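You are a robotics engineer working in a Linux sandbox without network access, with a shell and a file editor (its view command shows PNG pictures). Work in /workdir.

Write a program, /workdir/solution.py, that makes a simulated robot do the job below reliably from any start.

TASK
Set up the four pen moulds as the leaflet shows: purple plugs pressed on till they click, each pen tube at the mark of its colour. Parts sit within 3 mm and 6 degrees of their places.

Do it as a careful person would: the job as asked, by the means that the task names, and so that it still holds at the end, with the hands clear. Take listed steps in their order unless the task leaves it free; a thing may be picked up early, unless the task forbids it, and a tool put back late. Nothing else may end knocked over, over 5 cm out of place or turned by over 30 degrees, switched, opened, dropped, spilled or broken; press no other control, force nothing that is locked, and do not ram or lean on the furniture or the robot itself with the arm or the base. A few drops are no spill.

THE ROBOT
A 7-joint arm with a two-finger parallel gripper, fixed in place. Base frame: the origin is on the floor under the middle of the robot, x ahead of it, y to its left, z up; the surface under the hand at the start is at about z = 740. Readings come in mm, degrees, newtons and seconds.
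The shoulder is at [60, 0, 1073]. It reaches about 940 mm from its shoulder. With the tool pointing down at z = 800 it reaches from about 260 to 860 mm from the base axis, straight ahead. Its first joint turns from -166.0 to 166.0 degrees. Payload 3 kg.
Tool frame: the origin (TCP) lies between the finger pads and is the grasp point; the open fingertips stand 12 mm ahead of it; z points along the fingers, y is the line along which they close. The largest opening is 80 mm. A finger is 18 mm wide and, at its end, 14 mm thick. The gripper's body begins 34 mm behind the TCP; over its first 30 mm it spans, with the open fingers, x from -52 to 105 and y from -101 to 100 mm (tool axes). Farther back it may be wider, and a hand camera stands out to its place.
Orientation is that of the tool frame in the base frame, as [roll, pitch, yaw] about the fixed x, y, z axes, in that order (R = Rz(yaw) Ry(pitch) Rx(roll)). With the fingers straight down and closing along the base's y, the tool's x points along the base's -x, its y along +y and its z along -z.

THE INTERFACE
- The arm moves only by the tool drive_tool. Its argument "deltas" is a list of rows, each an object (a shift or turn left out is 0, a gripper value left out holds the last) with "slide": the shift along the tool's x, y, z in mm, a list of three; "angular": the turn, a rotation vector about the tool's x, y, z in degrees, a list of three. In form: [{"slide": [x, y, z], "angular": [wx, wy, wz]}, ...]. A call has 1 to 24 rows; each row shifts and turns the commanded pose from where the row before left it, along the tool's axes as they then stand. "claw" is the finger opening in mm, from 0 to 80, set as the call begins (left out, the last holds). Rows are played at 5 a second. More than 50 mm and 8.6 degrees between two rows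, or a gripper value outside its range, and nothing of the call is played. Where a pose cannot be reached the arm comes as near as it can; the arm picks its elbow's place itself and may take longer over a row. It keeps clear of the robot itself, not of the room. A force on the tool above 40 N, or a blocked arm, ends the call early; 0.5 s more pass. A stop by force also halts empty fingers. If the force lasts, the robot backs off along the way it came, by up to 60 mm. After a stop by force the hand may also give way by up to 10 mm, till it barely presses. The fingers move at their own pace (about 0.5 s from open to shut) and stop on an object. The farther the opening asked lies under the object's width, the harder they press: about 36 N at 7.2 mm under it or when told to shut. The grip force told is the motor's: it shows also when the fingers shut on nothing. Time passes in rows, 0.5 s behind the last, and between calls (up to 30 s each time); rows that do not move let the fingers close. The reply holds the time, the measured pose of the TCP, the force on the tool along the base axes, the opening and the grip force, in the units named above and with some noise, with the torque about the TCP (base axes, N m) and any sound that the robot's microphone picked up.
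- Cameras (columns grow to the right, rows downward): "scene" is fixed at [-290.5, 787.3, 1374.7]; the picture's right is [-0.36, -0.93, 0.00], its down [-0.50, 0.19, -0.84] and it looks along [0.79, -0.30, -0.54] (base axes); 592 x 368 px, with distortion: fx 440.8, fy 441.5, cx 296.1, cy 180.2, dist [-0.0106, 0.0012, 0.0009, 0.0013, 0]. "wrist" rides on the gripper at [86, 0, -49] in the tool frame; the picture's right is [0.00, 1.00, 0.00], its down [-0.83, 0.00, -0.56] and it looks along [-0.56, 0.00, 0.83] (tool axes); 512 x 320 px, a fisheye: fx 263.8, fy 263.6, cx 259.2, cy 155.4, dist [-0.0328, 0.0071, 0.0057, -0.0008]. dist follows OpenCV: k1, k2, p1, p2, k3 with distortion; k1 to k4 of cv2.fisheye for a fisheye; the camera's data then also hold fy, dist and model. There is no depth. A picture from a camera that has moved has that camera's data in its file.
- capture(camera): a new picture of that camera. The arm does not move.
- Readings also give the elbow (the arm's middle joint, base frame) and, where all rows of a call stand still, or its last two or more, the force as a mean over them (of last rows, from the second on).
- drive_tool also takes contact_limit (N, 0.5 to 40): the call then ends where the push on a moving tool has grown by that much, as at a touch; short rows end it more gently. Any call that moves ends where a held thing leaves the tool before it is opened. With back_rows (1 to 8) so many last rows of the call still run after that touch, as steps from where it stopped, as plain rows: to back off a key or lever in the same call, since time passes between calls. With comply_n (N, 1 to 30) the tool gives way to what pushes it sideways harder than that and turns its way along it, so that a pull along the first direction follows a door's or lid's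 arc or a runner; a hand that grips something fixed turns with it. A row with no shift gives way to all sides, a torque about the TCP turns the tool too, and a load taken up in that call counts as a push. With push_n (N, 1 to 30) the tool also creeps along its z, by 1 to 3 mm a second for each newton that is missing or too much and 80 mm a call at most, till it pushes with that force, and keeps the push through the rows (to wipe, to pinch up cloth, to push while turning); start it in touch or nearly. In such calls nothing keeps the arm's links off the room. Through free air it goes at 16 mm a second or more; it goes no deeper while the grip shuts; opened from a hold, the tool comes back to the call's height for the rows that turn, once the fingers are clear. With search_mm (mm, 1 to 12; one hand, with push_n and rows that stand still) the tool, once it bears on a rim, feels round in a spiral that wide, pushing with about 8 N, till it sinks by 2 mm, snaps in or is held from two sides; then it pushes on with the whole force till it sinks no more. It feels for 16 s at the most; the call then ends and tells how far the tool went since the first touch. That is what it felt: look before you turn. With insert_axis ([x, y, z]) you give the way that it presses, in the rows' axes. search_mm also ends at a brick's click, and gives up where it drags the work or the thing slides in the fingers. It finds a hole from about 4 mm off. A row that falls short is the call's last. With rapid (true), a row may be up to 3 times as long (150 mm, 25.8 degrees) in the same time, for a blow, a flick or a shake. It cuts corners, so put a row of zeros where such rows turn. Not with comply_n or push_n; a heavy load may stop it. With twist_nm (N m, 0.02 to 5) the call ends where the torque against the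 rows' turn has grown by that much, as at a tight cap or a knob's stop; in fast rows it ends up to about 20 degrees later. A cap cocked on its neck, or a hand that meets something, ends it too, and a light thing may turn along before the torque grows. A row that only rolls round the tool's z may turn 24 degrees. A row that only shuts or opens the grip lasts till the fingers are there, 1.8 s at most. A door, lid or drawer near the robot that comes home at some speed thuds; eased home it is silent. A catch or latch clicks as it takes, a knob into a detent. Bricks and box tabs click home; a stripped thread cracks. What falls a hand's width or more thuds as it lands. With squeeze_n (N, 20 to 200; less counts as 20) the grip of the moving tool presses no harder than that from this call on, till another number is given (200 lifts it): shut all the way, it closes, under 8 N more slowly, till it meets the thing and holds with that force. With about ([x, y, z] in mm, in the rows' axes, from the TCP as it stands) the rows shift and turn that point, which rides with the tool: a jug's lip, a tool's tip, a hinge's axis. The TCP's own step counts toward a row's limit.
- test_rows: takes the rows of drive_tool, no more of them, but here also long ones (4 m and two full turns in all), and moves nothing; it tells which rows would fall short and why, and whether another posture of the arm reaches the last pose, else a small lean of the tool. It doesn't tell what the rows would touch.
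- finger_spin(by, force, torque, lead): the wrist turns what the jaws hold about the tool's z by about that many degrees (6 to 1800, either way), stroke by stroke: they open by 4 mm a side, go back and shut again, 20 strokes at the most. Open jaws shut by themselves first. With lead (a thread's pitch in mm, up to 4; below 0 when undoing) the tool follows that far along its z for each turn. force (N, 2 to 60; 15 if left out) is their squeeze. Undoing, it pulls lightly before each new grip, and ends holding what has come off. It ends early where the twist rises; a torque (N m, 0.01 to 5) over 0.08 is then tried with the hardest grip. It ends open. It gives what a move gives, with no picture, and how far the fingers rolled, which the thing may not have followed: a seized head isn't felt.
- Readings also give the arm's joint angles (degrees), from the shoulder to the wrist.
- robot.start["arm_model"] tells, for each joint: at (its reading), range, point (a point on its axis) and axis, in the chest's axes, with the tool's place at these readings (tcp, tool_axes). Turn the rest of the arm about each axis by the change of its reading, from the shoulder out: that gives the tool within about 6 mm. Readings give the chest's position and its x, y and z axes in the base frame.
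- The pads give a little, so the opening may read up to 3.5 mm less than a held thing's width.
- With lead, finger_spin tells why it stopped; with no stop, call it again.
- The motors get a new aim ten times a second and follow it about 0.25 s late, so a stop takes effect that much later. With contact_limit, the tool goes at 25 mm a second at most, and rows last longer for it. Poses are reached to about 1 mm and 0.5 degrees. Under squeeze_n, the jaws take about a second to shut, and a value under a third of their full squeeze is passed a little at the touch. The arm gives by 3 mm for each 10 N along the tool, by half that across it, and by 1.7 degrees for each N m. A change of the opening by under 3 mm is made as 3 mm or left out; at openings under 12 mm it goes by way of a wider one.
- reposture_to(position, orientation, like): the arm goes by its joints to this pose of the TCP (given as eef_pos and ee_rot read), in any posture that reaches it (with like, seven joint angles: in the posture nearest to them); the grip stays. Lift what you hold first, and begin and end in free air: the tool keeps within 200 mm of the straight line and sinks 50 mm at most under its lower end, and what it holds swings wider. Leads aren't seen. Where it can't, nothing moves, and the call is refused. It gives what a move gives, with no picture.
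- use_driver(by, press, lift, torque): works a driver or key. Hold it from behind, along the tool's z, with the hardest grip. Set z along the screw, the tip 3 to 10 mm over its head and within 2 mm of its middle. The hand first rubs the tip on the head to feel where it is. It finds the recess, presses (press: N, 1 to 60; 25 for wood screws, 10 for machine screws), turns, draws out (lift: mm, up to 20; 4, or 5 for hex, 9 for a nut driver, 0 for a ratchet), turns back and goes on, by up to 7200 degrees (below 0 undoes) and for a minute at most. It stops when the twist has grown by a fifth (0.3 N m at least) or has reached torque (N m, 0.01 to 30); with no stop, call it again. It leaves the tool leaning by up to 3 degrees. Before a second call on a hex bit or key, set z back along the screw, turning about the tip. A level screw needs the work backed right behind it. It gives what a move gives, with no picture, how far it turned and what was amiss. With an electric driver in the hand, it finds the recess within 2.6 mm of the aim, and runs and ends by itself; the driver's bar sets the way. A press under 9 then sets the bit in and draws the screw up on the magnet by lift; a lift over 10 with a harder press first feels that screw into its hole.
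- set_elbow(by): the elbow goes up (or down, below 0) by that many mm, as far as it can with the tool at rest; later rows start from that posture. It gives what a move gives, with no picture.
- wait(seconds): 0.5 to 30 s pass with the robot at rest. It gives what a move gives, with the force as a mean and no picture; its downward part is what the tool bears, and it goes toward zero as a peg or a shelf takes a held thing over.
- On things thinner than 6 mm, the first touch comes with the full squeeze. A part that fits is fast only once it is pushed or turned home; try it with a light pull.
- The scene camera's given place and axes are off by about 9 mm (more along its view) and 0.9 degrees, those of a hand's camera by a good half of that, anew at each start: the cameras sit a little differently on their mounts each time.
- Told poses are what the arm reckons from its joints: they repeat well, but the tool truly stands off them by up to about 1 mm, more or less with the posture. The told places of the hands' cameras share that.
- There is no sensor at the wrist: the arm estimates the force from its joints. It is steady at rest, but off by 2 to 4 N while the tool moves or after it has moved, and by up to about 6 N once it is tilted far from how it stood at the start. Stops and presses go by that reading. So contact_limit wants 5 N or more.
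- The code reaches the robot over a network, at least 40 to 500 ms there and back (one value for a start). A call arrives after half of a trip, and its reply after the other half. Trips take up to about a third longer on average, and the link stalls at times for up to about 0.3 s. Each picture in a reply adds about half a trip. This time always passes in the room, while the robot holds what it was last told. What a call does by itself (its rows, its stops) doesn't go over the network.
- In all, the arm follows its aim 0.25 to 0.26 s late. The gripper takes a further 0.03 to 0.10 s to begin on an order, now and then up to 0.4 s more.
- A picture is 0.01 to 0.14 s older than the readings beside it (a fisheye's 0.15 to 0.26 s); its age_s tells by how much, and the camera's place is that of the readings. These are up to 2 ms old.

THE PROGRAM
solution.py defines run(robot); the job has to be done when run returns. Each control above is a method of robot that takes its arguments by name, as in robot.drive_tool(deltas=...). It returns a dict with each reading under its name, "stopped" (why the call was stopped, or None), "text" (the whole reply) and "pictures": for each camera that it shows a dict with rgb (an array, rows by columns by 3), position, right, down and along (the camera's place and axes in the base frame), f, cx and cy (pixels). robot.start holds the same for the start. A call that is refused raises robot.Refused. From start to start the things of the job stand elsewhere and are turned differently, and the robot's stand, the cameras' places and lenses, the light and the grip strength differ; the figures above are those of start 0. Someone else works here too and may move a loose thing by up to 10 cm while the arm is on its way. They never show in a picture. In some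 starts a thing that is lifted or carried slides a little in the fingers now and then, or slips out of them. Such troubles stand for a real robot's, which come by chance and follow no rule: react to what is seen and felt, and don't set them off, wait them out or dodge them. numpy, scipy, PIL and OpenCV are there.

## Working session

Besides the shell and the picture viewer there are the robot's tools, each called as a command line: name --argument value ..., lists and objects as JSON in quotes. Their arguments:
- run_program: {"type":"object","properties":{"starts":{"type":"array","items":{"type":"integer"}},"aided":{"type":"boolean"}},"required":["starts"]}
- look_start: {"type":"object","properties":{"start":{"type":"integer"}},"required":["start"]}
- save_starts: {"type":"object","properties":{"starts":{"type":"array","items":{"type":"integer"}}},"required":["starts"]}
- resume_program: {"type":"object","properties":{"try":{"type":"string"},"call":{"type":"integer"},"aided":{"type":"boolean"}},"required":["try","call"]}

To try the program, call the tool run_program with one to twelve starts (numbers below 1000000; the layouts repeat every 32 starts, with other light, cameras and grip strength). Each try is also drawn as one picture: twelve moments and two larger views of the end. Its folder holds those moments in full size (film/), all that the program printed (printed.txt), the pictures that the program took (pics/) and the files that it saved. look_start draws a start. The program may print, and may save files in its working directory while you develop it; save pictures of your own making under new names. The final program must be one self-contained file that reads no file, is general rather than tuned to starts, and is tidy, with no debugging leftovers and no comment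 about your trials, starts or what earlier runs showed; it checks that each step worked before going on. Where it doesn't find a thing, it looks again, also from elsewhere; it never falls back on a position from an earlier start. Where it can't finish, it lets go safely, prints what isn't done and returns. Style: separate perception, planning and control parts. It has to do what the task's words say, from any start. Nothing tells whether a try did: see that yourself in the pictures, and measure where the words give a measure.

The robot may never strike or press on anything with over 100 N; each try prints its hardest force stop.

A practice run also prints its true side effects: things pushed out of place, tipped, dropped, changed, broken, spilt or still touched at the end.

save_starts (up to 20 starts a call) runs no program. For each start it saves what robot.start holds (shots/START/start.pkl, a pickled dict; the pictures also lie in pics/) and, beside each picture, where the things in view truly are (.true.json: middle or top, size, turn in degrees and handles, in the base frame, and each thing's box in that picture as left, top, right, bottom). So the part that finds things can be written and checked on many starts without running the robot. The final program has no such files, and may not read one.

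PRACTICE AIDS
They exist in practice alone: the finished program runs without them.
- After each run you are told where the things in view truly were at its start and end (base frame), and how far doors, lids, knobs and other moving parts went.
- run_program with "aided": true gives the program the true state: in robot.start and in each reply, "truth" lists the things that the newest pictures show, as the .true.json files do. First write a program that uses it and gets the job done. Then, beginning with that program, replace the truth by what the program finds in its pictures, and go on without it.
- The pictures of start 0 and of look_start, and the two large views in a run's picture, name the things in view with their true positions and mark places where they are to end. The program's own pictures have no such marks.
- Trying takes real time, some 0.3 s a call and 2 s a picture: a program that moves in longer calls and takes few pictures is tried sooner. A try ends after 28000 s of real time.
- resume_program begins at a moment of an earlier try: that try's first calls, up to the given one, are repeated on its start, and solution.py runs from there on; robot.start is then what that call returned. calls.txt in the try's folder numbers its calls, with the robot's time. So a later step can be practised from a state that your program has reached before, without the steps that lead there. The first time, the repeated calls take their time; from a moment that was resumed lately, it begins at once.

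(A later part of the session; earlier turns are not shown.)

```bash
cd /workdir && ls && wc -l src/*.py && cat src/a_geometry.py src/b_view.py
```

```text
base_lib.py
build.py
d_collect.py
dev.py
geo.py
matf.py
mont.py
pics
runs
shots
solution.py
src
start0
t1.py
t2.py
t3.py
t4.py
tab.py
v
   89 src/a_geometry.py
  147 src/b_view.py
   95 src/c_shapes.py
   27 src/d1_fit.py
   62 src/e_kin.py
   67 src/h_arm.py
  487 total
"""Assemble four pen moulds: plugs, tubes, stoppers and sleeves, in the leaflet's order.

Lengths are in mm, in the robot's base frame. The file has five parts: geometry, perception, planning,
control and the job itself.
"""
import itertools
from dataclasses import dataclass, field

import cv2
import numpy as np
from scipy import ndimage
from scipy.spatial.transform import Rotation

# ======================================================================================================
# Geometry
# ======================================================================================================

UP = np.array([0.0, 0.0, 1.0])


def unit(v):
    v = np.asarray(v, float)
    return v / (np.linalg.norm(v, axis=-1, keepdims=True) + 1e-12)


def turn(rotvec_deg):
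    return Rotation.from_rotvec(np.radians(rotvec_deg)).as_matrix()


def rotvec_of(matrix):
    return np.degrees(Rotation.from_matrix(matrix).as_rotvec())


def angle_between(a, b):
    return float(np.degrees(np.arccos(np.clip(unit(a) @ unit(b), -1, 1))))


def frame_along(axis):
    """A rotation whose z is `axis`: the shortest turn from upright."""
    x, y, z = unit(axis)
    if z < -0.9999:
        return np.diag([1.0, -1.0, -1.0])
    k = 1 / (1 + z)
    return np.array([[1 - k * x * x, -k * x * y, x], [-k * x * y, 1 - k * y * y, y], [-x, -y, z]])


def hand_axes(heading, lean=0.0):
    """Tool axes with the fingers down, the camera looking toward `heading`, the fingers leaning that way."""
    return turn([0, 0, heading]) @ turn([0, -lean, 0]) @ np.diag([-1.0, 1.0, -1.0])


@dataclass
class Pose:
    p: np.ndarray
    R: np.ndarray

    def to_world(self, local):
        return np.asarray(local) @ self.R.T + self.p

    def to_local(self, world):
        return (np.asarray(world) - self.p) @ self.R

    def shifted(self, delta):
        return Pose(self.p + delta, self.R)

    def nudged(self, x):
        """Shifted by x[:3] and turned by x[3:6] (degrees), both in its own axes."""
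        return Pose(self.p + self.R @ x[:3], self.R @ turn(x[3:6]))

    def toward(self, other, share):
        return Pose(self.p + share * (other.p - self.p), self.R @ turn(share * rotvec_of(self.R.T @ other.R)))

    def inverse(self):
        return Pose(-self.p @ self.R, self.R.T)

    def __matmul__(self, other):
        return Pose(self.to_world(other.p), self.R @ other.R)

    @property
    def axis(self):
        return self.R[:, 2]

    @property
    def heading(self):
        return float(np.degrees(np.arctan2(self.R[1, 0], self.R[0, 0])))


def box_corners(low, high):
    return np.array(list(itertools.product(*zip(low, high))), float)


# ======================================================================================================
# Perception: cameras and edge fitting
# ======================================================================================================

class View:
    """One picture with its camera. `mount` is the shared correction of the camera's told place."""

    def __init__(self, picture, mount=None, tool=None, gap=None):
        axes = np.array([picture["right"], picture["down"], picture["along"]], float).T
        self.told = Pose(np.array(picture["position"], float), Rotation.from_matrix(axes).as_matrix())
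        self.mount = np.zeros(6) if mount is None else mount
        self.tool = tool
        self.focal = np.array([picture["f"], picture.get("fy", picture["f"])], float)
        self.middle = np.array([picture["cx"], picture["cy"]], float)
        self.dist = list(picture.get("dist", [])) + [0.0] * 5
        self.fisheye = picture.get("model") == "fisheye"
        self.rgb = cv2.GaussianBlur(np.asarray(picture["rgb"], np.float32), (0, 0), 0.6)
        self.camera = self.told.nudged(self.mount)
        self.clear = self._clear_pixels(gap)
        self.cache = {}

    def remount(self):
        self.camera = self.told.nudged(self.mount)

    def project(self, points, camera=None):
        q = (camera or self.camera).to_local(points)
        d = self.dist
        if self.fisheye:
            r = np.hypot(q[..., 0], q[..., 1]) + 1e-9
            t = np.minimum(np.arctan2(r, q[..., 2]), 1.5)
            t2 = t * t
            xy = q[..., :2] * (t * (1 + t2 * (d[0] + t2 * (d[1] + t2 * (d[2] + t2 * d[3])))) / r)[..., None]
        else:
            a, b = (np.clip(q[..., i] / np.maximum(q[..., 2], 1e-3), -1.5, 1.5) for i in (0, 1))
            r2 = a * a + b * b
            k = 1 + r2 * (d[0] + r2 * (d[1] + r2 * d[4]))
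            xy = np.stack([a * k + 2 * d[2] * a * b + d[3] * (r2 + 2 * a * a),
                           b * k + 2 * d[3] * a * b + d[2] * (r2 + 2 * b * b)], -1)
        return xy * self.focal + self.middle

    def sample(self, image, pixels):
        """Bilinear values of `image` at pixels of any array shape; zero outside."""
        flat = np.asarray(pixels, np.float32).reshape(-1, 2)
        count = len(flat)
        width = 1024 if count > 1024 else max(count, 1)
        padded = np.zeros((max(-(-count // width), 1) * width, 2), np.float32)
        padded[:count] = flat
        values = cv2.remap(image, padded.reshape(-1, width, 2), None, cv2.INTER_LINEAR)
        return values.reshape((-1,) + image.shape[2:])[:count].reshape(pixels.shape[:-1] + image.shape[2:])

    def sees(self, points):
        return self.sample(self.clear, self.project(points)) > 0.99

    def scale_at(self, point):
        """Pixels per mm at a point."""
        return self.focal[0] / np.linalg.norm(point - self.camera.p)

    def _clear_pixels(self, gap):
        """1 where the picture shows the room: not its rim, not the fingers."""
        height, width = self.rgb.shape[:2]
        clear = np.zeros((height, width), np.float32)
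        clear[3:-3, 3:-3] = 1
        if self.fisheye:
            rows, cols = np.mgrid[:height, :width]
            clear[np.hypot(cols - self.middle[0], rows - self.middle[1]) > 1.03 * self.focal[0]] = 0
        if gap is not None:
            spare = 1.5 if self.mount.any() else 6.0
            for side, (inner, outer, back, front) in itertools.product((-1, 1), ((0, 14, -12, 12), (5, 27, -40, -8))):
                corners = box_corners((-10 - spare, gap / 2 + inner - spare, back),
                                      (10 + spare, gap / 2 + outer + spare, front + spare)) * (1, side, 1)
                hull = cv2.convexHull(self.project(self.tool.to_world(corners)).astype(np.int32))
                cv2.fillConvexPoly(clear, hull, 0)
        return clear


OPPONENT = np.array([[0.58, 0.58, 0.58], [1.0, -1.0, 0.0], [0.58, 0.58, -1.16]], np.float32).T


def find_edges(view, pixels, normals, reach, smooth=0):
    """The offset along each normal to the strongest colour step nearby, and that step's contrast."""
    steps = np.arange(-reach - 2, reach + 2.01, 0.5)
    strips = view.sample(view.rgb, pixels[:, None] + steps[:, None] * normals[:, None])
    if smooth:
        strips = ndimage.uniform_filter1d(strips, smooth, axis=0, mode="nearest")
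    slope = np.linalg.norm(ndimage.gaussian_filter1d(strips @ OPPONENT, 1.2, axis=1, order=1), axis=2) * 2
    peak = np.zeros_like(slope)
    crest = (slope[:, 4:-4] >= slope[:, 3:-5]) & (slope[:, 4:-4] > slope[:, 5:-3])
    peak[:, 4:-4] = slope[:, 4:-4] * crest
    best = (np.sqrt(peak) * np.exp(-0.5 * (steps / (0.8 * reach)) ** 2)).argmax(1).clip(1, len(steps) - 2)
    rows = np.arange(len(pixels))
    a, b, c = slope[rows, best - 1], slope[rows, best], slope[rows, best + 1]
    offset = steps[best] + 0.25 * np.clip((a - c) / (a - 2 * b + c - 1e-6), -2, 2)
    return offset, peak[rows, best] / (strips.mean((1, 2)) + 25)


@dataclass
class Fit:
    x: np.ndarray
    support: float
    count: int
    spread: np.ndarray


def fit_edges(contour, views, sigmas, reaches, camera_of=None, contrast=0.03, smooth=0):
    """Find the parameters that lay a model's contour on the pictures' edges.

    contour(x, view, full) gives points, tangents and, if `full`, which of them can be seen. `sigmas` is
    the prior on x around zero, `reaches` the search distances in pixels, coarse to fine.
    """
    sigmas = np.asarray(sigmas, float)
    x, free = np.zeros(len(sigmas)), np.flatnonzero(sigmas > 0)
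    camera_of = camera_of or (lambda x, view: view.camera)
    fit = Fit(x, 0.0, 0, sigmas)
    for reach in reaches:
        slopes, offsets, weights = [], [], []
        for view in views:
            points, tangents, seen = contour(x, view, True)
            camera = camera_of(x, view)
            pixels = view.project(points, camera)
            seen = seen & (view.sample(view.clear, pixels) > 0.99)
            if seen.sum() < 5:
                continue
            pixels = pixels[seen]
            along = unit(view.project(points[seen] + 0.2 * tangents[seen], camera) - pixels)
            normals = along[:, ::-1] * (1, -1)
            offset, strength = find_edges(view, pixels, normals, reach, smooth)
            moved = [x + 0.02 * np.eye(len(x))[i] for i in free]
            slopes.append(np.stack([((view.project(contour(y, view, False)[0][seen], camera_of(y, view)) - pixels)
                                     * normals).sum(1) / 0.02 for y in moved], 1))
            offsets.append(offset)
            weights.append(strength ** 2 / (strength ** 2 + contrast ** 2))
        if not slopes:
            return fit
        slopes, offsets, weights = np.vstack(slopes), np.concatenate(offsets), np.concatenate(weights)
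        step, scale = np.zeros(len(free)), max(0.35 * reach, 0.5)
        for _ in range(8):
            robust = weights / (1 + ((offsets - slopes @ step) / scale) ** 2) ** 2
            normal = slopes.T @ (slopes * robust[:, None]) + np.diag(sigmas[free] ** -2)
            step = np.linalg.solve(normal, slopes.T @ (robust * offsets) - x[free] / sigmas[free] ** 2)
        x, spread = x.copy(), np.zeros(len(x))
        x[free] += step
        spread[free] = np.sqrt(np.diag(np.linalg.inv(normal)))
        close = np.abs(offsets - slopes @ step) < 0.9
        fit = Fit(x, float((weights * close).mean()), len(offsets), spread)
    return fit
```

```bash
cd /workdir && cat src/c_shapes.py src/d1_fit.py src/e_kin.py src/h_arm.py
```

```text
# ======================================================================================================
# Perception: what the things look like
# ======================================================================================================

class Shape:
    """A turned part. `profile` lists (radius, height) from the foot up; the origin is at half height."""

    def __init__(self, profile, bore=0.0, clear=False):
        self.radii, heights = np.array(profile, float).T
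        self.length = heights[-1]
        self.heights = heights - self.length / 2
        self.half = self.length / 2
        self.radius = self.radii.max()
        self.bore, self.clear = bore, clear

    def radius_at(self, z):
        return np.interp(z, self.heights + np.arange(len(self.heights)) * 1e-6, self.radii, left=-1, right=-1)

    def contour(self, pose, eye, full=True, spacing=1.6):
        """Points and tangents of the edges seen from `eye`; with `full`, also which of them show."""
        cx, cy, cz = pose.to_local(eye)
        bearing, away = np.arctan2(cy, cx), np.hypot(cx, cy) + 1e-6
        points, tangents, always = [], [], []
        rims = [(r, z, self.clear) for r, z in zip(self.radii, self.heights)]
        rims += [(self.bore, z, self.clear or z * cz > 0) for z in (-self.half, self.half) if self.bore]
        for r, z, shown in rims:
            a = bearing + np.linspace(0, 2 * np.pi, int(2 * np.pi * r / spacing), endpoint=False)
            points.append(np.stack([r * np.cos(a), r * np.sin(a), np.full_like(a, z)], 1))
            tangents.append(np.stack([-np.sin(a), np.cos(a), 0 * a], 1))
            always.append(np.full(len(a), shown))
        for i, side in itertools.product(np.flatnonzero(np.diff(self.heights) > 1), (-1, 1)):
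            rise = self.heights[i + 1] - self.heights[i]
            slope = (self.radii[i + 1] - self.radii[i]) / rise
            up = np.linspace(0, rise, int(rise / spacing) + 2)[1:-1]
            a = bearing + side * np.arccos(np.clip((self.radii[i] + slope * (cz - self.heights[i])) / away, -1, 1))
            r = self.radii[i] + slope * up
            points.append(np.stack([r * np.cos(a), r * np.sin(a), self.heights[i] + up], 1))
            tangents.append(np.tile([slope * np.cos(a), slope * np.sin(a), 1], (len(up), 1)))
            always.append(np.full(len(up), self.clear))
        points, seen = np.vstack(points), np.concatenate(always)
        if full and not self.clear:
            reach = np.geomspace(0.7, max(self.length, 2 * self.radius), 16)
            rays = points[:, None] + np.r_[-reach, reach][:, None] * unit(points - (cx, cy, cz))[:, None]
            seen |= ~self.holds(rays, -0.08).any(1)
        return pose.to_world(points), np.vstack(tangents) @ pose.R.T, seen

    def holds(self, local, margin=0.0):
        z = local[..., 2]
        radius = self.radius_at(np.clip(z, -self.half + 1e-3, self.half - 1e-3))
        return (np.abs(z) < self.half + margin) & (np.hypot(local[..., 0], local[..., 1]) < radius + margin)

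    def surface(self, spacing=3.0):
        """Points all over the outside."""
        rings = [(self.radius_at(z), z) for z in np.arange(-self.half + 0.01, self.half, spacing)]
        rings += list(zip(self.radii, self.heights)) + [(0.1, -self.half), (0.1, self.half)]
        return np.array([(r * np.cos(a), r * np.sin(a), z) for r, z in rings
                         for a in np.linspace(0, 2 * np.pi, int(2 * np.pi * r / spacing) + 1, endpoint=False)])


SHAPES = {
    "plug": Shape([(17, 0), (17, 11.5), (12, 11.5), (12, 18), (10.5, 20), (5.2, 20), (5.2, 30.5), (3.6, 34)]),
    "tube": Shape([(7.5, 0), (7.5, 60)], bore=5.5),
    "stopper": Shape([(3.2, 0), (5.2, 4.3), (5.2, 11.8), (7.5, 11.8), (7.5, 25)]),
    "sleeve": Shape([(14.8, 0), (14.8, 80)], bore=12.4, clear=True),
}
PIN = Shape([(4.5, 0), (4.5, 6.5), (3.3, 8)])
COLOURS = ("red", "yellow", "green", "blue")

# The base, about the middle of its top face, with the red mark toward -x.
BASE_HALF = np.array([130.0, 45.0])
BASE_HEIGHT = 22.0
STATION_X = np.array([-93.0, -31.0, 31.0, 93.0])
MARK_Y, MARK_HALF, PIN_Y = -35.3, np.array([20.0, 9.0]), 10.0

# The work board, about the middle of its top face, with x across it and away from the robot.
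BOARD_HALF = np.array([100.0, 420.0])
BOARD_HEIGHT = 12.0


def rectangle_edges(middle, half, counts):
    points, tangents = [], []
    for axis, side in itertools.product((0, 1), (-1, 1)):
        edge = np.zeros((counts[axis], 3))
        edge[:, axis] = middle[axis] + np.linspace(-1, 1, counts[axis]) * (half[axis] - 3)
        edge[:, 1 - axis] = middle[1 - axis] + side * half[1 - axis]
        points.append(edge)
        tangents.append(np.tile(np.eye(3)[axis], (len(edge), 1)))
    return np.vstack(points), np.vstack(tangents)


BASE_EDGES = [np.vstack(lines) for lines in zip(
    rectangle_edges((0, 0), BASE_HALF - 0.6, (12, 8)),
    *(rectangle_edges((x, MARK_Y), MARK_HALF, (8, 6)) for x in STATION_X))]


# ======================================================================================================
# Perception: exact poses
# ======================================================================================================

def fit_part(shape, pose, views, sigmas=(3, 3, 3, 5, 5), reaches=(4, 3, 2, 1.5)):
    """Refine a part's pose on the pictures' edges. `sigmas` are in its own axes: shifts, then tilts."""
    def contour(x, view, full):
        return shape.contour(pose.nudged(np.r_[x, 0]), view.camera.p, full)

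    fit = fit_edges(contour, views, sigmas, reaches, contrast=0.015 if shape.clear else 0.03,
                    smooth=5 if shape.clear else 0)
    return pose.nudged(np.r_[fit.x, 0]), fit


def fit_base(base, views, sigmas=(4, 4, 2, 2, 2, 3), reaches=(6, 4, 3, 2, 2), calibrate=False):
    """Refine the base's pose on its marks and rim; with `calibrate`, the camera's mount along with it."""
    def contour(x, view, full):
        pose = base.nudged(x[:6])
        return pose.to_world(BASE_EDGES[0]), BASE_EDGES[1] @ pose.R.T, np.ones(len(BASE_EDGES[0]), bool)

    def camera_of(x, view):
        return view.told.nudged(view.mount + x[6:]) if calibrate else view.camera

    fit = fit_edges(contour, views, list(sigmas) + [5, 5, 8, 1, 1, 1] * calibrate, reaches, camera_of)
    return base.nudged(fit.x[:6]), fit


# ======================================================================================================
# Planning: the arm's kinematics
# ======================================================================================================

class Kinematics:
    """Forward and inverse kinematics for many poses at once, from the robot's own arm model."""

    ELBOW_STRAIGHT = 30.0

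    def __init__(self, start):
        model = start["arm_model"]
        chest = Pose(np.array(start["chest position"], float), np.array(start["chest axes"], float).T)
        self.at = np.array(model["at"], float)
        self.points = chest.to_world(model["point"])
        self.axes = unit(np.array(model["axis"]) @ chest.R.T)
        self.tool = Pose(chest.to_world(model["tcp"]),
                         Rotation.from_euler("xyz", start["ee_rot"], degrees=True).as_matrix())
        self.low, self.high = (np.array(model["range"], float) + (5, -5)).T
        self.low[3] = max(self.low[3], self.ELBOW_STRAIGHT)

    def forward(self, q):
        """TCP positions and axes, and each joint's point and axis, for rows of joint angles."""
        q = np.atleast_2d(q)
        R, t = np.tile(np.eye(3), (len(q), 1, 1)), np.zeros((len(q), 3))
        points, axes = [], []
        for i in range(7):
            points.append(R @ self.points[i] + t)
            axes.append(R @ self.axes[i])
            R = R @ turn((q[:, i] - self.at[i])[:, None] * self.axes[i])
            t = points[-1] - R @ self.points[i]
        return R @ self.tool.p + t, R @ self.tool.R, np.stack(points, 1), np.stack(axes, 1)

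    def solve(self, poses, seed=None):
        """Joint angles for each pose, with the elbow kept up, and whether they reach it."""
        p, R = np.array([pose.p for pose in poses]), np.array([pose.R for pose in poses])
        q = self._seed(p, R) if seed is None else np.array(np.broadcast_to(seed, (len(p), 7)))
        for step in range(40):
            tcp, axes, pivots, spins = self.forward(q)
            error = np.hstack([(p - tcp) / 300, np.radians(rotvec_of(R @ axes.transpose(0, 2, 1)))])
            J = np.concatenate([np.cross(spins, tcp[:, None] - pivots) / 300, spins], 2).transpose(0, 2, 1)
            room = np.minimum(q - self.low, self.high - q)
            ease = np.clip(room / 15, 0.05, 1)
            inverse = ease[:, :, None] * J.transpose(0, 2, 1) @ np.linalg.inv(
                (J * ease[:, None]) @ J.transpose(0, 2, 1) + 2e-3 * np.eye(6))
            wish = np.radians(np.clip(1 - room / 25, 0, 1) * np.sign((self.low + self.high) / 2 - q) * 4)
            wish[:, 2] -= 0.15 * np.radians(q[:, 2])
            wish *= step < 28
            move = np.degrees(wish + (inverse @ (error - (J @ wish[..., None])[..., 0])[..., None])[..., 0])
            q = np.clip(q + move / np.maximum(np.abs(move).max(1, keepdims=True) / 20, 1), self.low, self.high)
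        return q, np.linalg.norm(error, axis=1) < 0.004

    def _seed(self, p, R):
        bearing = np.degrees(np.arctan2(p[:, 1], p[:, 0]))
        upright = np.array([frame_along(-r[:, 2]).T @ r[:, 0] for r in R])
        heading = np.degrees(np.arctan2(-upright[:, 1], -upright[:, 0]))
        centre = (self.low[6] + self.high[6]) / 2
        q = np.tile([0.0, 25, 0, 110, 0, 45, 0], (len(p), 1))
        q[:, 0] = bearing
        q[:, 6] = np.clip((bearing - heading - centre + 180) % 360 - 180 + centre, self.low[6], self.high[6])
        return q


# ======================================================================================================
# Control: the arm
# ======================================================================================================

class Trouble(Exception):
    """A step did not work; the job looks again and decides what to do."""


class Arm:
    """Moves the tool to poses in the base frame and keeps the latest readings."""

    def __init__(self, robot):
        self.robot = robot
        self.kinematics = Kinematics(robot.start)
        self.mount = np.zeros(6)
        self._read(robot.start)
        self.aim = self.pose

    def _read(self, reply):
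        self.pose = Pose(np.array(reply["eef_pos"], float),
                         Rotation.from_euler("xyz", reply["ee_rot"], degrees=True).as_matrix())
        self.force = np.array(reply["wrist_force"], float)
        self.gap = float(reply["finger_gap"])
        self.joints = np.array(reply["joint angles"], float)
        self.stopped = reply.get("stopped")
        self.text = reply.get("text", "")

    def _rows(self, poses, pace=45.0, spin=8.0):
        rows, last = [], self.aim
        for pose in poses:
            count = int(max(np.linalg.norm(pose.p - last.p) / pace,
                            np.linalg.norm(rotvec_of(last.R.T @ pose.R)) / spin)) + 1
            stops = [last.toward(pose, i / count) for i in range(count + 1)]
            rows += [({"slide": a.to_local(b.p).tolist(), "angular": rotvec_of(a.R.T @ b.R).tolist()}, b)
                     for a, b in zip(stops, stops[1:])]
            last = pose
        return rows

    def move(self, *poses, pace=45.0, still=0, **options):
        """Drive through the poses, `pace` mm a row at most. False if the robot stopped early."""
        poses = poses or (self.aim,)
        rows = self._rows(poses, pace) + [({"slide": [0, 0, 0]}, poses[-1])] * still
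        for i in range(0, len(rows), 24):
            chunk = rows[i:i + 24]
            self._read(self.robot.drive_tool(deltas=[row for row, _ in chunk], **options))
            self.aim = chunk[-1][1]
            if self.stopped:
                self.aim = self.pose
                return False
        return True

    def rest(self, seconds=0.5):
        self._read(self.robot.wait(seconds=seconds))

    def look(self):
        """A picture from the hand's camera, with the arm at rest."""
        self.rest()
        return View(self.robot.capture(camera="wrist")["pictures"]["wrist"], self.mount, self.pose, self.gap)

    def route(self, goal, joints):
        """Waypoints on the straight line to `goal` that turn the tool the way its joints allow."""
        count = int(np.abs(joints - self.joints)[4:].max() / 30) + 1
        shares = np.arange(1, count) / count
        axes = self.kinematics.forward(self.joints + np.outer(np.r_[shares, 1], joints - self.joints))[1]
        return [Pose(self.aim.p + s * (goal.p - self.aim.p), R) for s, R in zip(shares, axes)] + [goal]
```

```bash
cd /workdir && cat dev.py matf.py d_collect.py build.py tab.py
```

```text
import pickle,glob,json,sys,time,os
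_src=''.join(open(f).read() for f in sorted(glob.glob('/workdir/src/*.py')))
open('/tmp/_all.py','w').write(_src)
exec(compile(_src,'/tmp/_all.py','exec'))
np.set_printoptions(precision=2,suppress=True,linewidth=170)
def show(view,pts,col=(0,255,0),im=None,s=2,g=1.0):
    if im is None: im=cv2.resize(np.clip(view.rgb[:,:,::-1]*g,0,255).astype('uint8'),None,fx=s,fy=s,interpolation=cv2.INTER_CUBIC)
    for u in view.project(pts):
        if abs(u).max()<2000: cv2.circle(im,tuple(int(v) for v in np.round(((u+.5)*s-.5)*16)),10,col,-1,cv2.LINE_AA,4)
    return im
def grid(ims,cols,out='/workdir/v/a.png'):
    h=max(i.shape[0] for i in ims);w=max(i.shape[1] for i in ims)
    M=np.zeros(((len(ims)+cols-1)//cols*h,cols*w,3),np.uint8)
    for k,i in enumerate(ims): M[k//cols*h:k//cols*h+i.shape[0],k%cols*w:k%cols*w+i.shape[1]]=i
    cv2.imwrite(out,M)
def crop(im,view,p,half,s=2,size=300):
    u=(view.project(np.array(p))+.5)*s; r=int(half*view.scale_at(np.array(p))*s)
    return cv2.resize(cv2.getRectSubPix(im,(2*r,2*r),(float(u[0]),float(u[1]))),(size,size),interpolation=cv2.INTER_CUBIC)
def load(path,mount=None):
    d=pickle.load(open(path+'/data.pkl','rb')); mount=np.zeros(6) if mount is None else mount
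    V=[]
    for o in d['views']:
        v=View(o['pic'],mount,Pose(o['p'],o['R']),o['gap']); v.q=o['q']; v.name=o['name']; v.qplan=o.get('qplan'); v.truth=o.get('truth'); V.append(v)
    return d,V,mount
def tcal(path):
    d,V,mount=load(path)
    t=[t for t in d['start']['truth'] if t['name']=='pen mould base'][0]
    B=Pose(np.array(t['centre'])+[0,0,7],turn([0,0,t['yaw']]))
    W=[v for v in V if np.linalg.norm(v.told.p-B.p)<380]
    B,f=fit_base(B,W,reaches=(16,12,8,6,4,3,2,2),calibrate=True); mount+=f.x[6:]
    for v in V: v.remount()
    return d,V,mount,B,f
from geo import *
def find_mat(pics,L=840,W=200,res=6.):
    best=(-9,)
    g=np.arange(-1150,1150,res)
    def box(a,l,w): return cv2.boxFilter(a,-1,(int(round(l/res))|1,int(round(w/res))|1),normalize=False,borderType=cv2.BORDER_CONSTANT)
    X,Y=np.meshgrid(g,g)
    F=np.zeros(X.shape,np.float32);N=F.copy()
    for p in pics:
        im=cv2.GaussianBlur(p['rgb'],(0,0),0.8).astype(np.float32)+6
        f=np.log(im[...,0]/im[...,2])+0.5*np.log(im.mean(2)/im.mean())
        f=np.clip((f-np.median(f))/0.5,-1,0.5)
        uv=project(p,np.stack([X,Y,X*0+752],-1)).astype(np.float32)
        F+=cv2.remap(f,uv[...,0],uv[...,1],cv2.INTER_LINEAR); N+=cv2.remap(np.ones_like(f),uv[...,0],uv[...,1],cv2.INTER_LINEAR)
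    c=(1150/res,1150/res)
    for a in np.arange(-90,90,1.5):
        M=cv2.getRotationMatrix2D(c,a,1); f=cv2.warpAffine(F,M,F.shape); n=cv2.warpAffine(N,M,F.shape)
        fi,ni=box(f,W,L),box(n,W,L); fo,no=box(f,W+100,L+100)-fi,box(n,W+100,L+100)-ni
        s=(fo/(no+100)-fi/(ni+100))*np.minimum(ni/(L*W/res**2)/0.7,1)
        s[(X<350)|(X>900)|(abs(Y)>450)]=-9
        j=np.unravel_index(s.argmax(),s.shape)
        if s[j]>best[0]: best=(s[j],a,X[j],Y[j])
    return best
if __name__=='__main__':
    ims=[]
    for s in range(32):
        d=pickle.load(open(f'shots/{s}/start.pkl','rb')); p=d['pictures']['scene']
        b=find_mat([p]); print(s,np.round(b,2))
        a=np.radians(b[1]);R=np.array([[np.cos(a),-np.sin(a)],[np.sin(a),np.cos(a)]])
        V,U=np.meshgrid(np.arange(650,-700,-3.5),np.arange(400,-250,-3.5))
        P=np.stack([U+b[2],V+b[3]],-1)@R.T
        uv=project(p,np.dstack([P,U*0+752])).astype(np.float32)
        im=cv2.remap(p['rgb'],uv[...,0],uv[...,1],cv2.INTER_LINEAR)[:,:,::-1].copy()
        cv2.rectangle(im,(int(230/3.5),int(300/3.5)),(int(1070/3.5),int(500/3.5)),(0,255,0),1);cv2.putText(im,str(s),(5,20),0,0.7,(0,255,0),2)
        ims.append(im)
    cv2.imwrite('v/a.png',np.vstack([np.hstack(ims[i:i+4]) for i in range(0,32,4)]))
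import numpy as np, cv2, pickle, json
def project(p,P):
    R=np.array([p['right'],p['down'],p['along']]); Q=(P-p['position'])@R.T
    d=p['dist']
    if p['model']=='fisheye':
        r=np.hypot(Q[...,0],Q[...,1])+1e-9; t=np.arctan2(r,Q[...,2]); t2=t*t
        s=t*(1+t2*(d[0]+t2*(d[1]+t2*(d[2]+t2*d[3]))))/r
        x=Q[...,0]*s;y=Q[...,1]*s; bad=t>1.15
    else:
        z=np.maximum(Q[...,2],1e-3);a=Q[...,0]/z;b=Q[...,1]/z;r2=a*a+b*b
        k=1+r2*(d[0]+r2*(d[1]+r2*d[4]))
        x=a*k+2*d[2]*a*b+d[3]*(r2+2*a*a);y=b*k+d[2]*(r2+2*b*b)+2*d[3]*a*b; bad=r2>1.5
    uv=np.stack([x*p['f']+p['cx'],y*p['fy']+p['cy']],-1); uv[bad]=-1000
    return uv
def ortho(p,z,x0,x1,y0,y1,res):
    Y,X=np.meshgrid(np.arange(y1,y0,-res),np.arange(x1,x0,-res))
    uv=project(p,np.stack([X,Y,X*0+z],-1)).astype(np.float32)
    return cv2.remap(p['rgb'],uv[...,0],uv[...,1],cv2.INTER_LINEAR)
def find_mat(pics,L=840,W=200,res=6.):
    best=(-9,)
    g=np.arange(-1150,1150,res)
    def box(a,l,w): return cv2.boxFilter(a,-1,(int(round(l/res))|1,int(round(w/res))|1),normalize=False,borderType=cv2.BORDER_CONSTANT)
    X,Y=np.meshgrid(g,g)
    F=np.zeros(X.shape,np.float32);N=F.copy()
    for p in pics:
        im=cv2.GaussianBlur(p['rgb'],(0,0),0.8).astype(np.float32)+6
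        f=np.log(im[...,0]/im[...,2])+0.5*np.log(im.mean(2)/im.mean())
        f=np.clip((f-np.median(f))/0.5,-1,0.5)
        uv=project(p,np.stack([X,Y,X*0+752],-1)).astype(np.float32)
        F+=cv2.remap(f,uv[...,0],uv[...,1],cv2.INTER_LINEAR); N+=cv2.remap(np.ones_like(f),uv[...,0],uv[...,1],cv2.INTER_LINEAR)
    c=(1150/res,1150/res)
    for a in np.arange(-90,90,1.5):
        M=cv2.getRotationMatrix2D(c,a,1); f=cv2.warpAffine(F,M,F.shape); n=cv2.warpAffine(N,M,F.shape)
        fi,ni=box(f,W,L),box(n,W,L); fo,no=box(f,W+100,L+100)-fi,box(n,W+100,L+100)-ni
        s=(fo/(no+100)-fi/(ni+100))*np.minimum(ni/(L*W/res**2)/0.7,1)
        s[(X<350)|(X>900)|(abs(Y)>450)]=-9
        j=np.unravel_index(s.argmax(),s.shape)
        if s[j]>best[0]: best=(s[j],a,X[j],Y[j])
    return best

def run(robot):
    arm=Arm(robot); K=arm.kinematics
    b=find_mat([robot.start['pictures']['scene']]); R=turn([0,0,b[1]]); mat=Pose(R@[b[2],b[3],752],R)
    out=[]
    def visit(p,R,name):
        for k in range(12):
            g=Pose(p-25*k*unit(p*[1,1,0]),R); q,ok=K.solve([g])
            if ok[0] and q[0,3]>45: break
        arm.move(*arm.route(g,q[0]))
        if arm.stopped or np.linalg.norm(arm.pose.p-g.p)>3: print(name,k,arm.stopped,q.round(),arm.joints)
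        arm.rest(); r=robot.capture(camera='wrist')
        out.append(dict(name=name,pic=r['pictures']['wrist'],p=arm.pose.p,R=arm.pose.R,gap=arm.gap,q=arm.joints,qplan=q[0],truth=r['truth']))
    for x,y,z,h,l in [(-120,380,230,0,0),(-120,190,230,0,0),(-120,0,230,0,0),(-120,-190,230,0,0),(-120,-370,230,0,0),
                      (60,-350,230,0,-12),(20,-280,210,-80,0),(60,-140,230,0,-12),(60,80,230,0,-12),(60,300,230,0,-12),(0,320,210,80,0)]:
        visit(mat.to_world([x,y,z]),hand_axes(b[1]+h,l),'s')
    B=np.array([t for t in robot.start['truth'] if t['name']=='pen mould base'][0]['centre'])+[0,0,8]
    az=np.degrees(np.arctan2(B[1],B[0]))
    for h,l,d in [(110,0,220),(90,-25,220),(50,10,230),(0,-25,210),(0,15,250),(-50,10,230),(-80,-25,220),(-90,0,220)]:
        R=hand_axes(az+h,l); visit(B-d*R@[-.562,0,.827]-R@[86,0,-49],R,'c')
    pickle.dump(dict(views=out,start=robot.start,mat=(mat.p,mat.R)),open('data.pkl','wb'))
import glob,sys
src=''.join(open(f).read() for f in sorted(glob.glob('/workdir/src/*.py')))
for f in sys.argv[1:]: src+='\n\n'+open(f).read()
open('/workdir/solution.py','w').write(src)
compile(src,'solution.py','exec')
import json,pickle,numpy as np
for s in range(32):
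    try: T=json.load(open(f'shots/{s}/pics/000_scene.true.json'))['things']
    except Exception as e: print(s,e); continue
    d=pickle.load(open(f'shots/{s}/start.pkl','rb'))
    b=[t for t in T if t['name']=='pen mould base']
    print(s,'n',len(T),'eef',d['eef_pos'],'cam',d['pictures']['scene']['position'],'base',[(x['centre'],x['yaw'],x['tilt']) for x in b], 'chest', d['chest position'])
    for t in T:
        if t['name']!='pen mould base' and (t['tilt']>2 or t['foot_top_z'][0]<750 or t['foot_top_z'][0]>754):
            print('     ',t['name'],t['centre'],'yaw',t['yaw'],'tilt',t['tilt'],t['foot_top_z'], 'r=%.0f'%np.hypot(*t['centre'][:2]))
```

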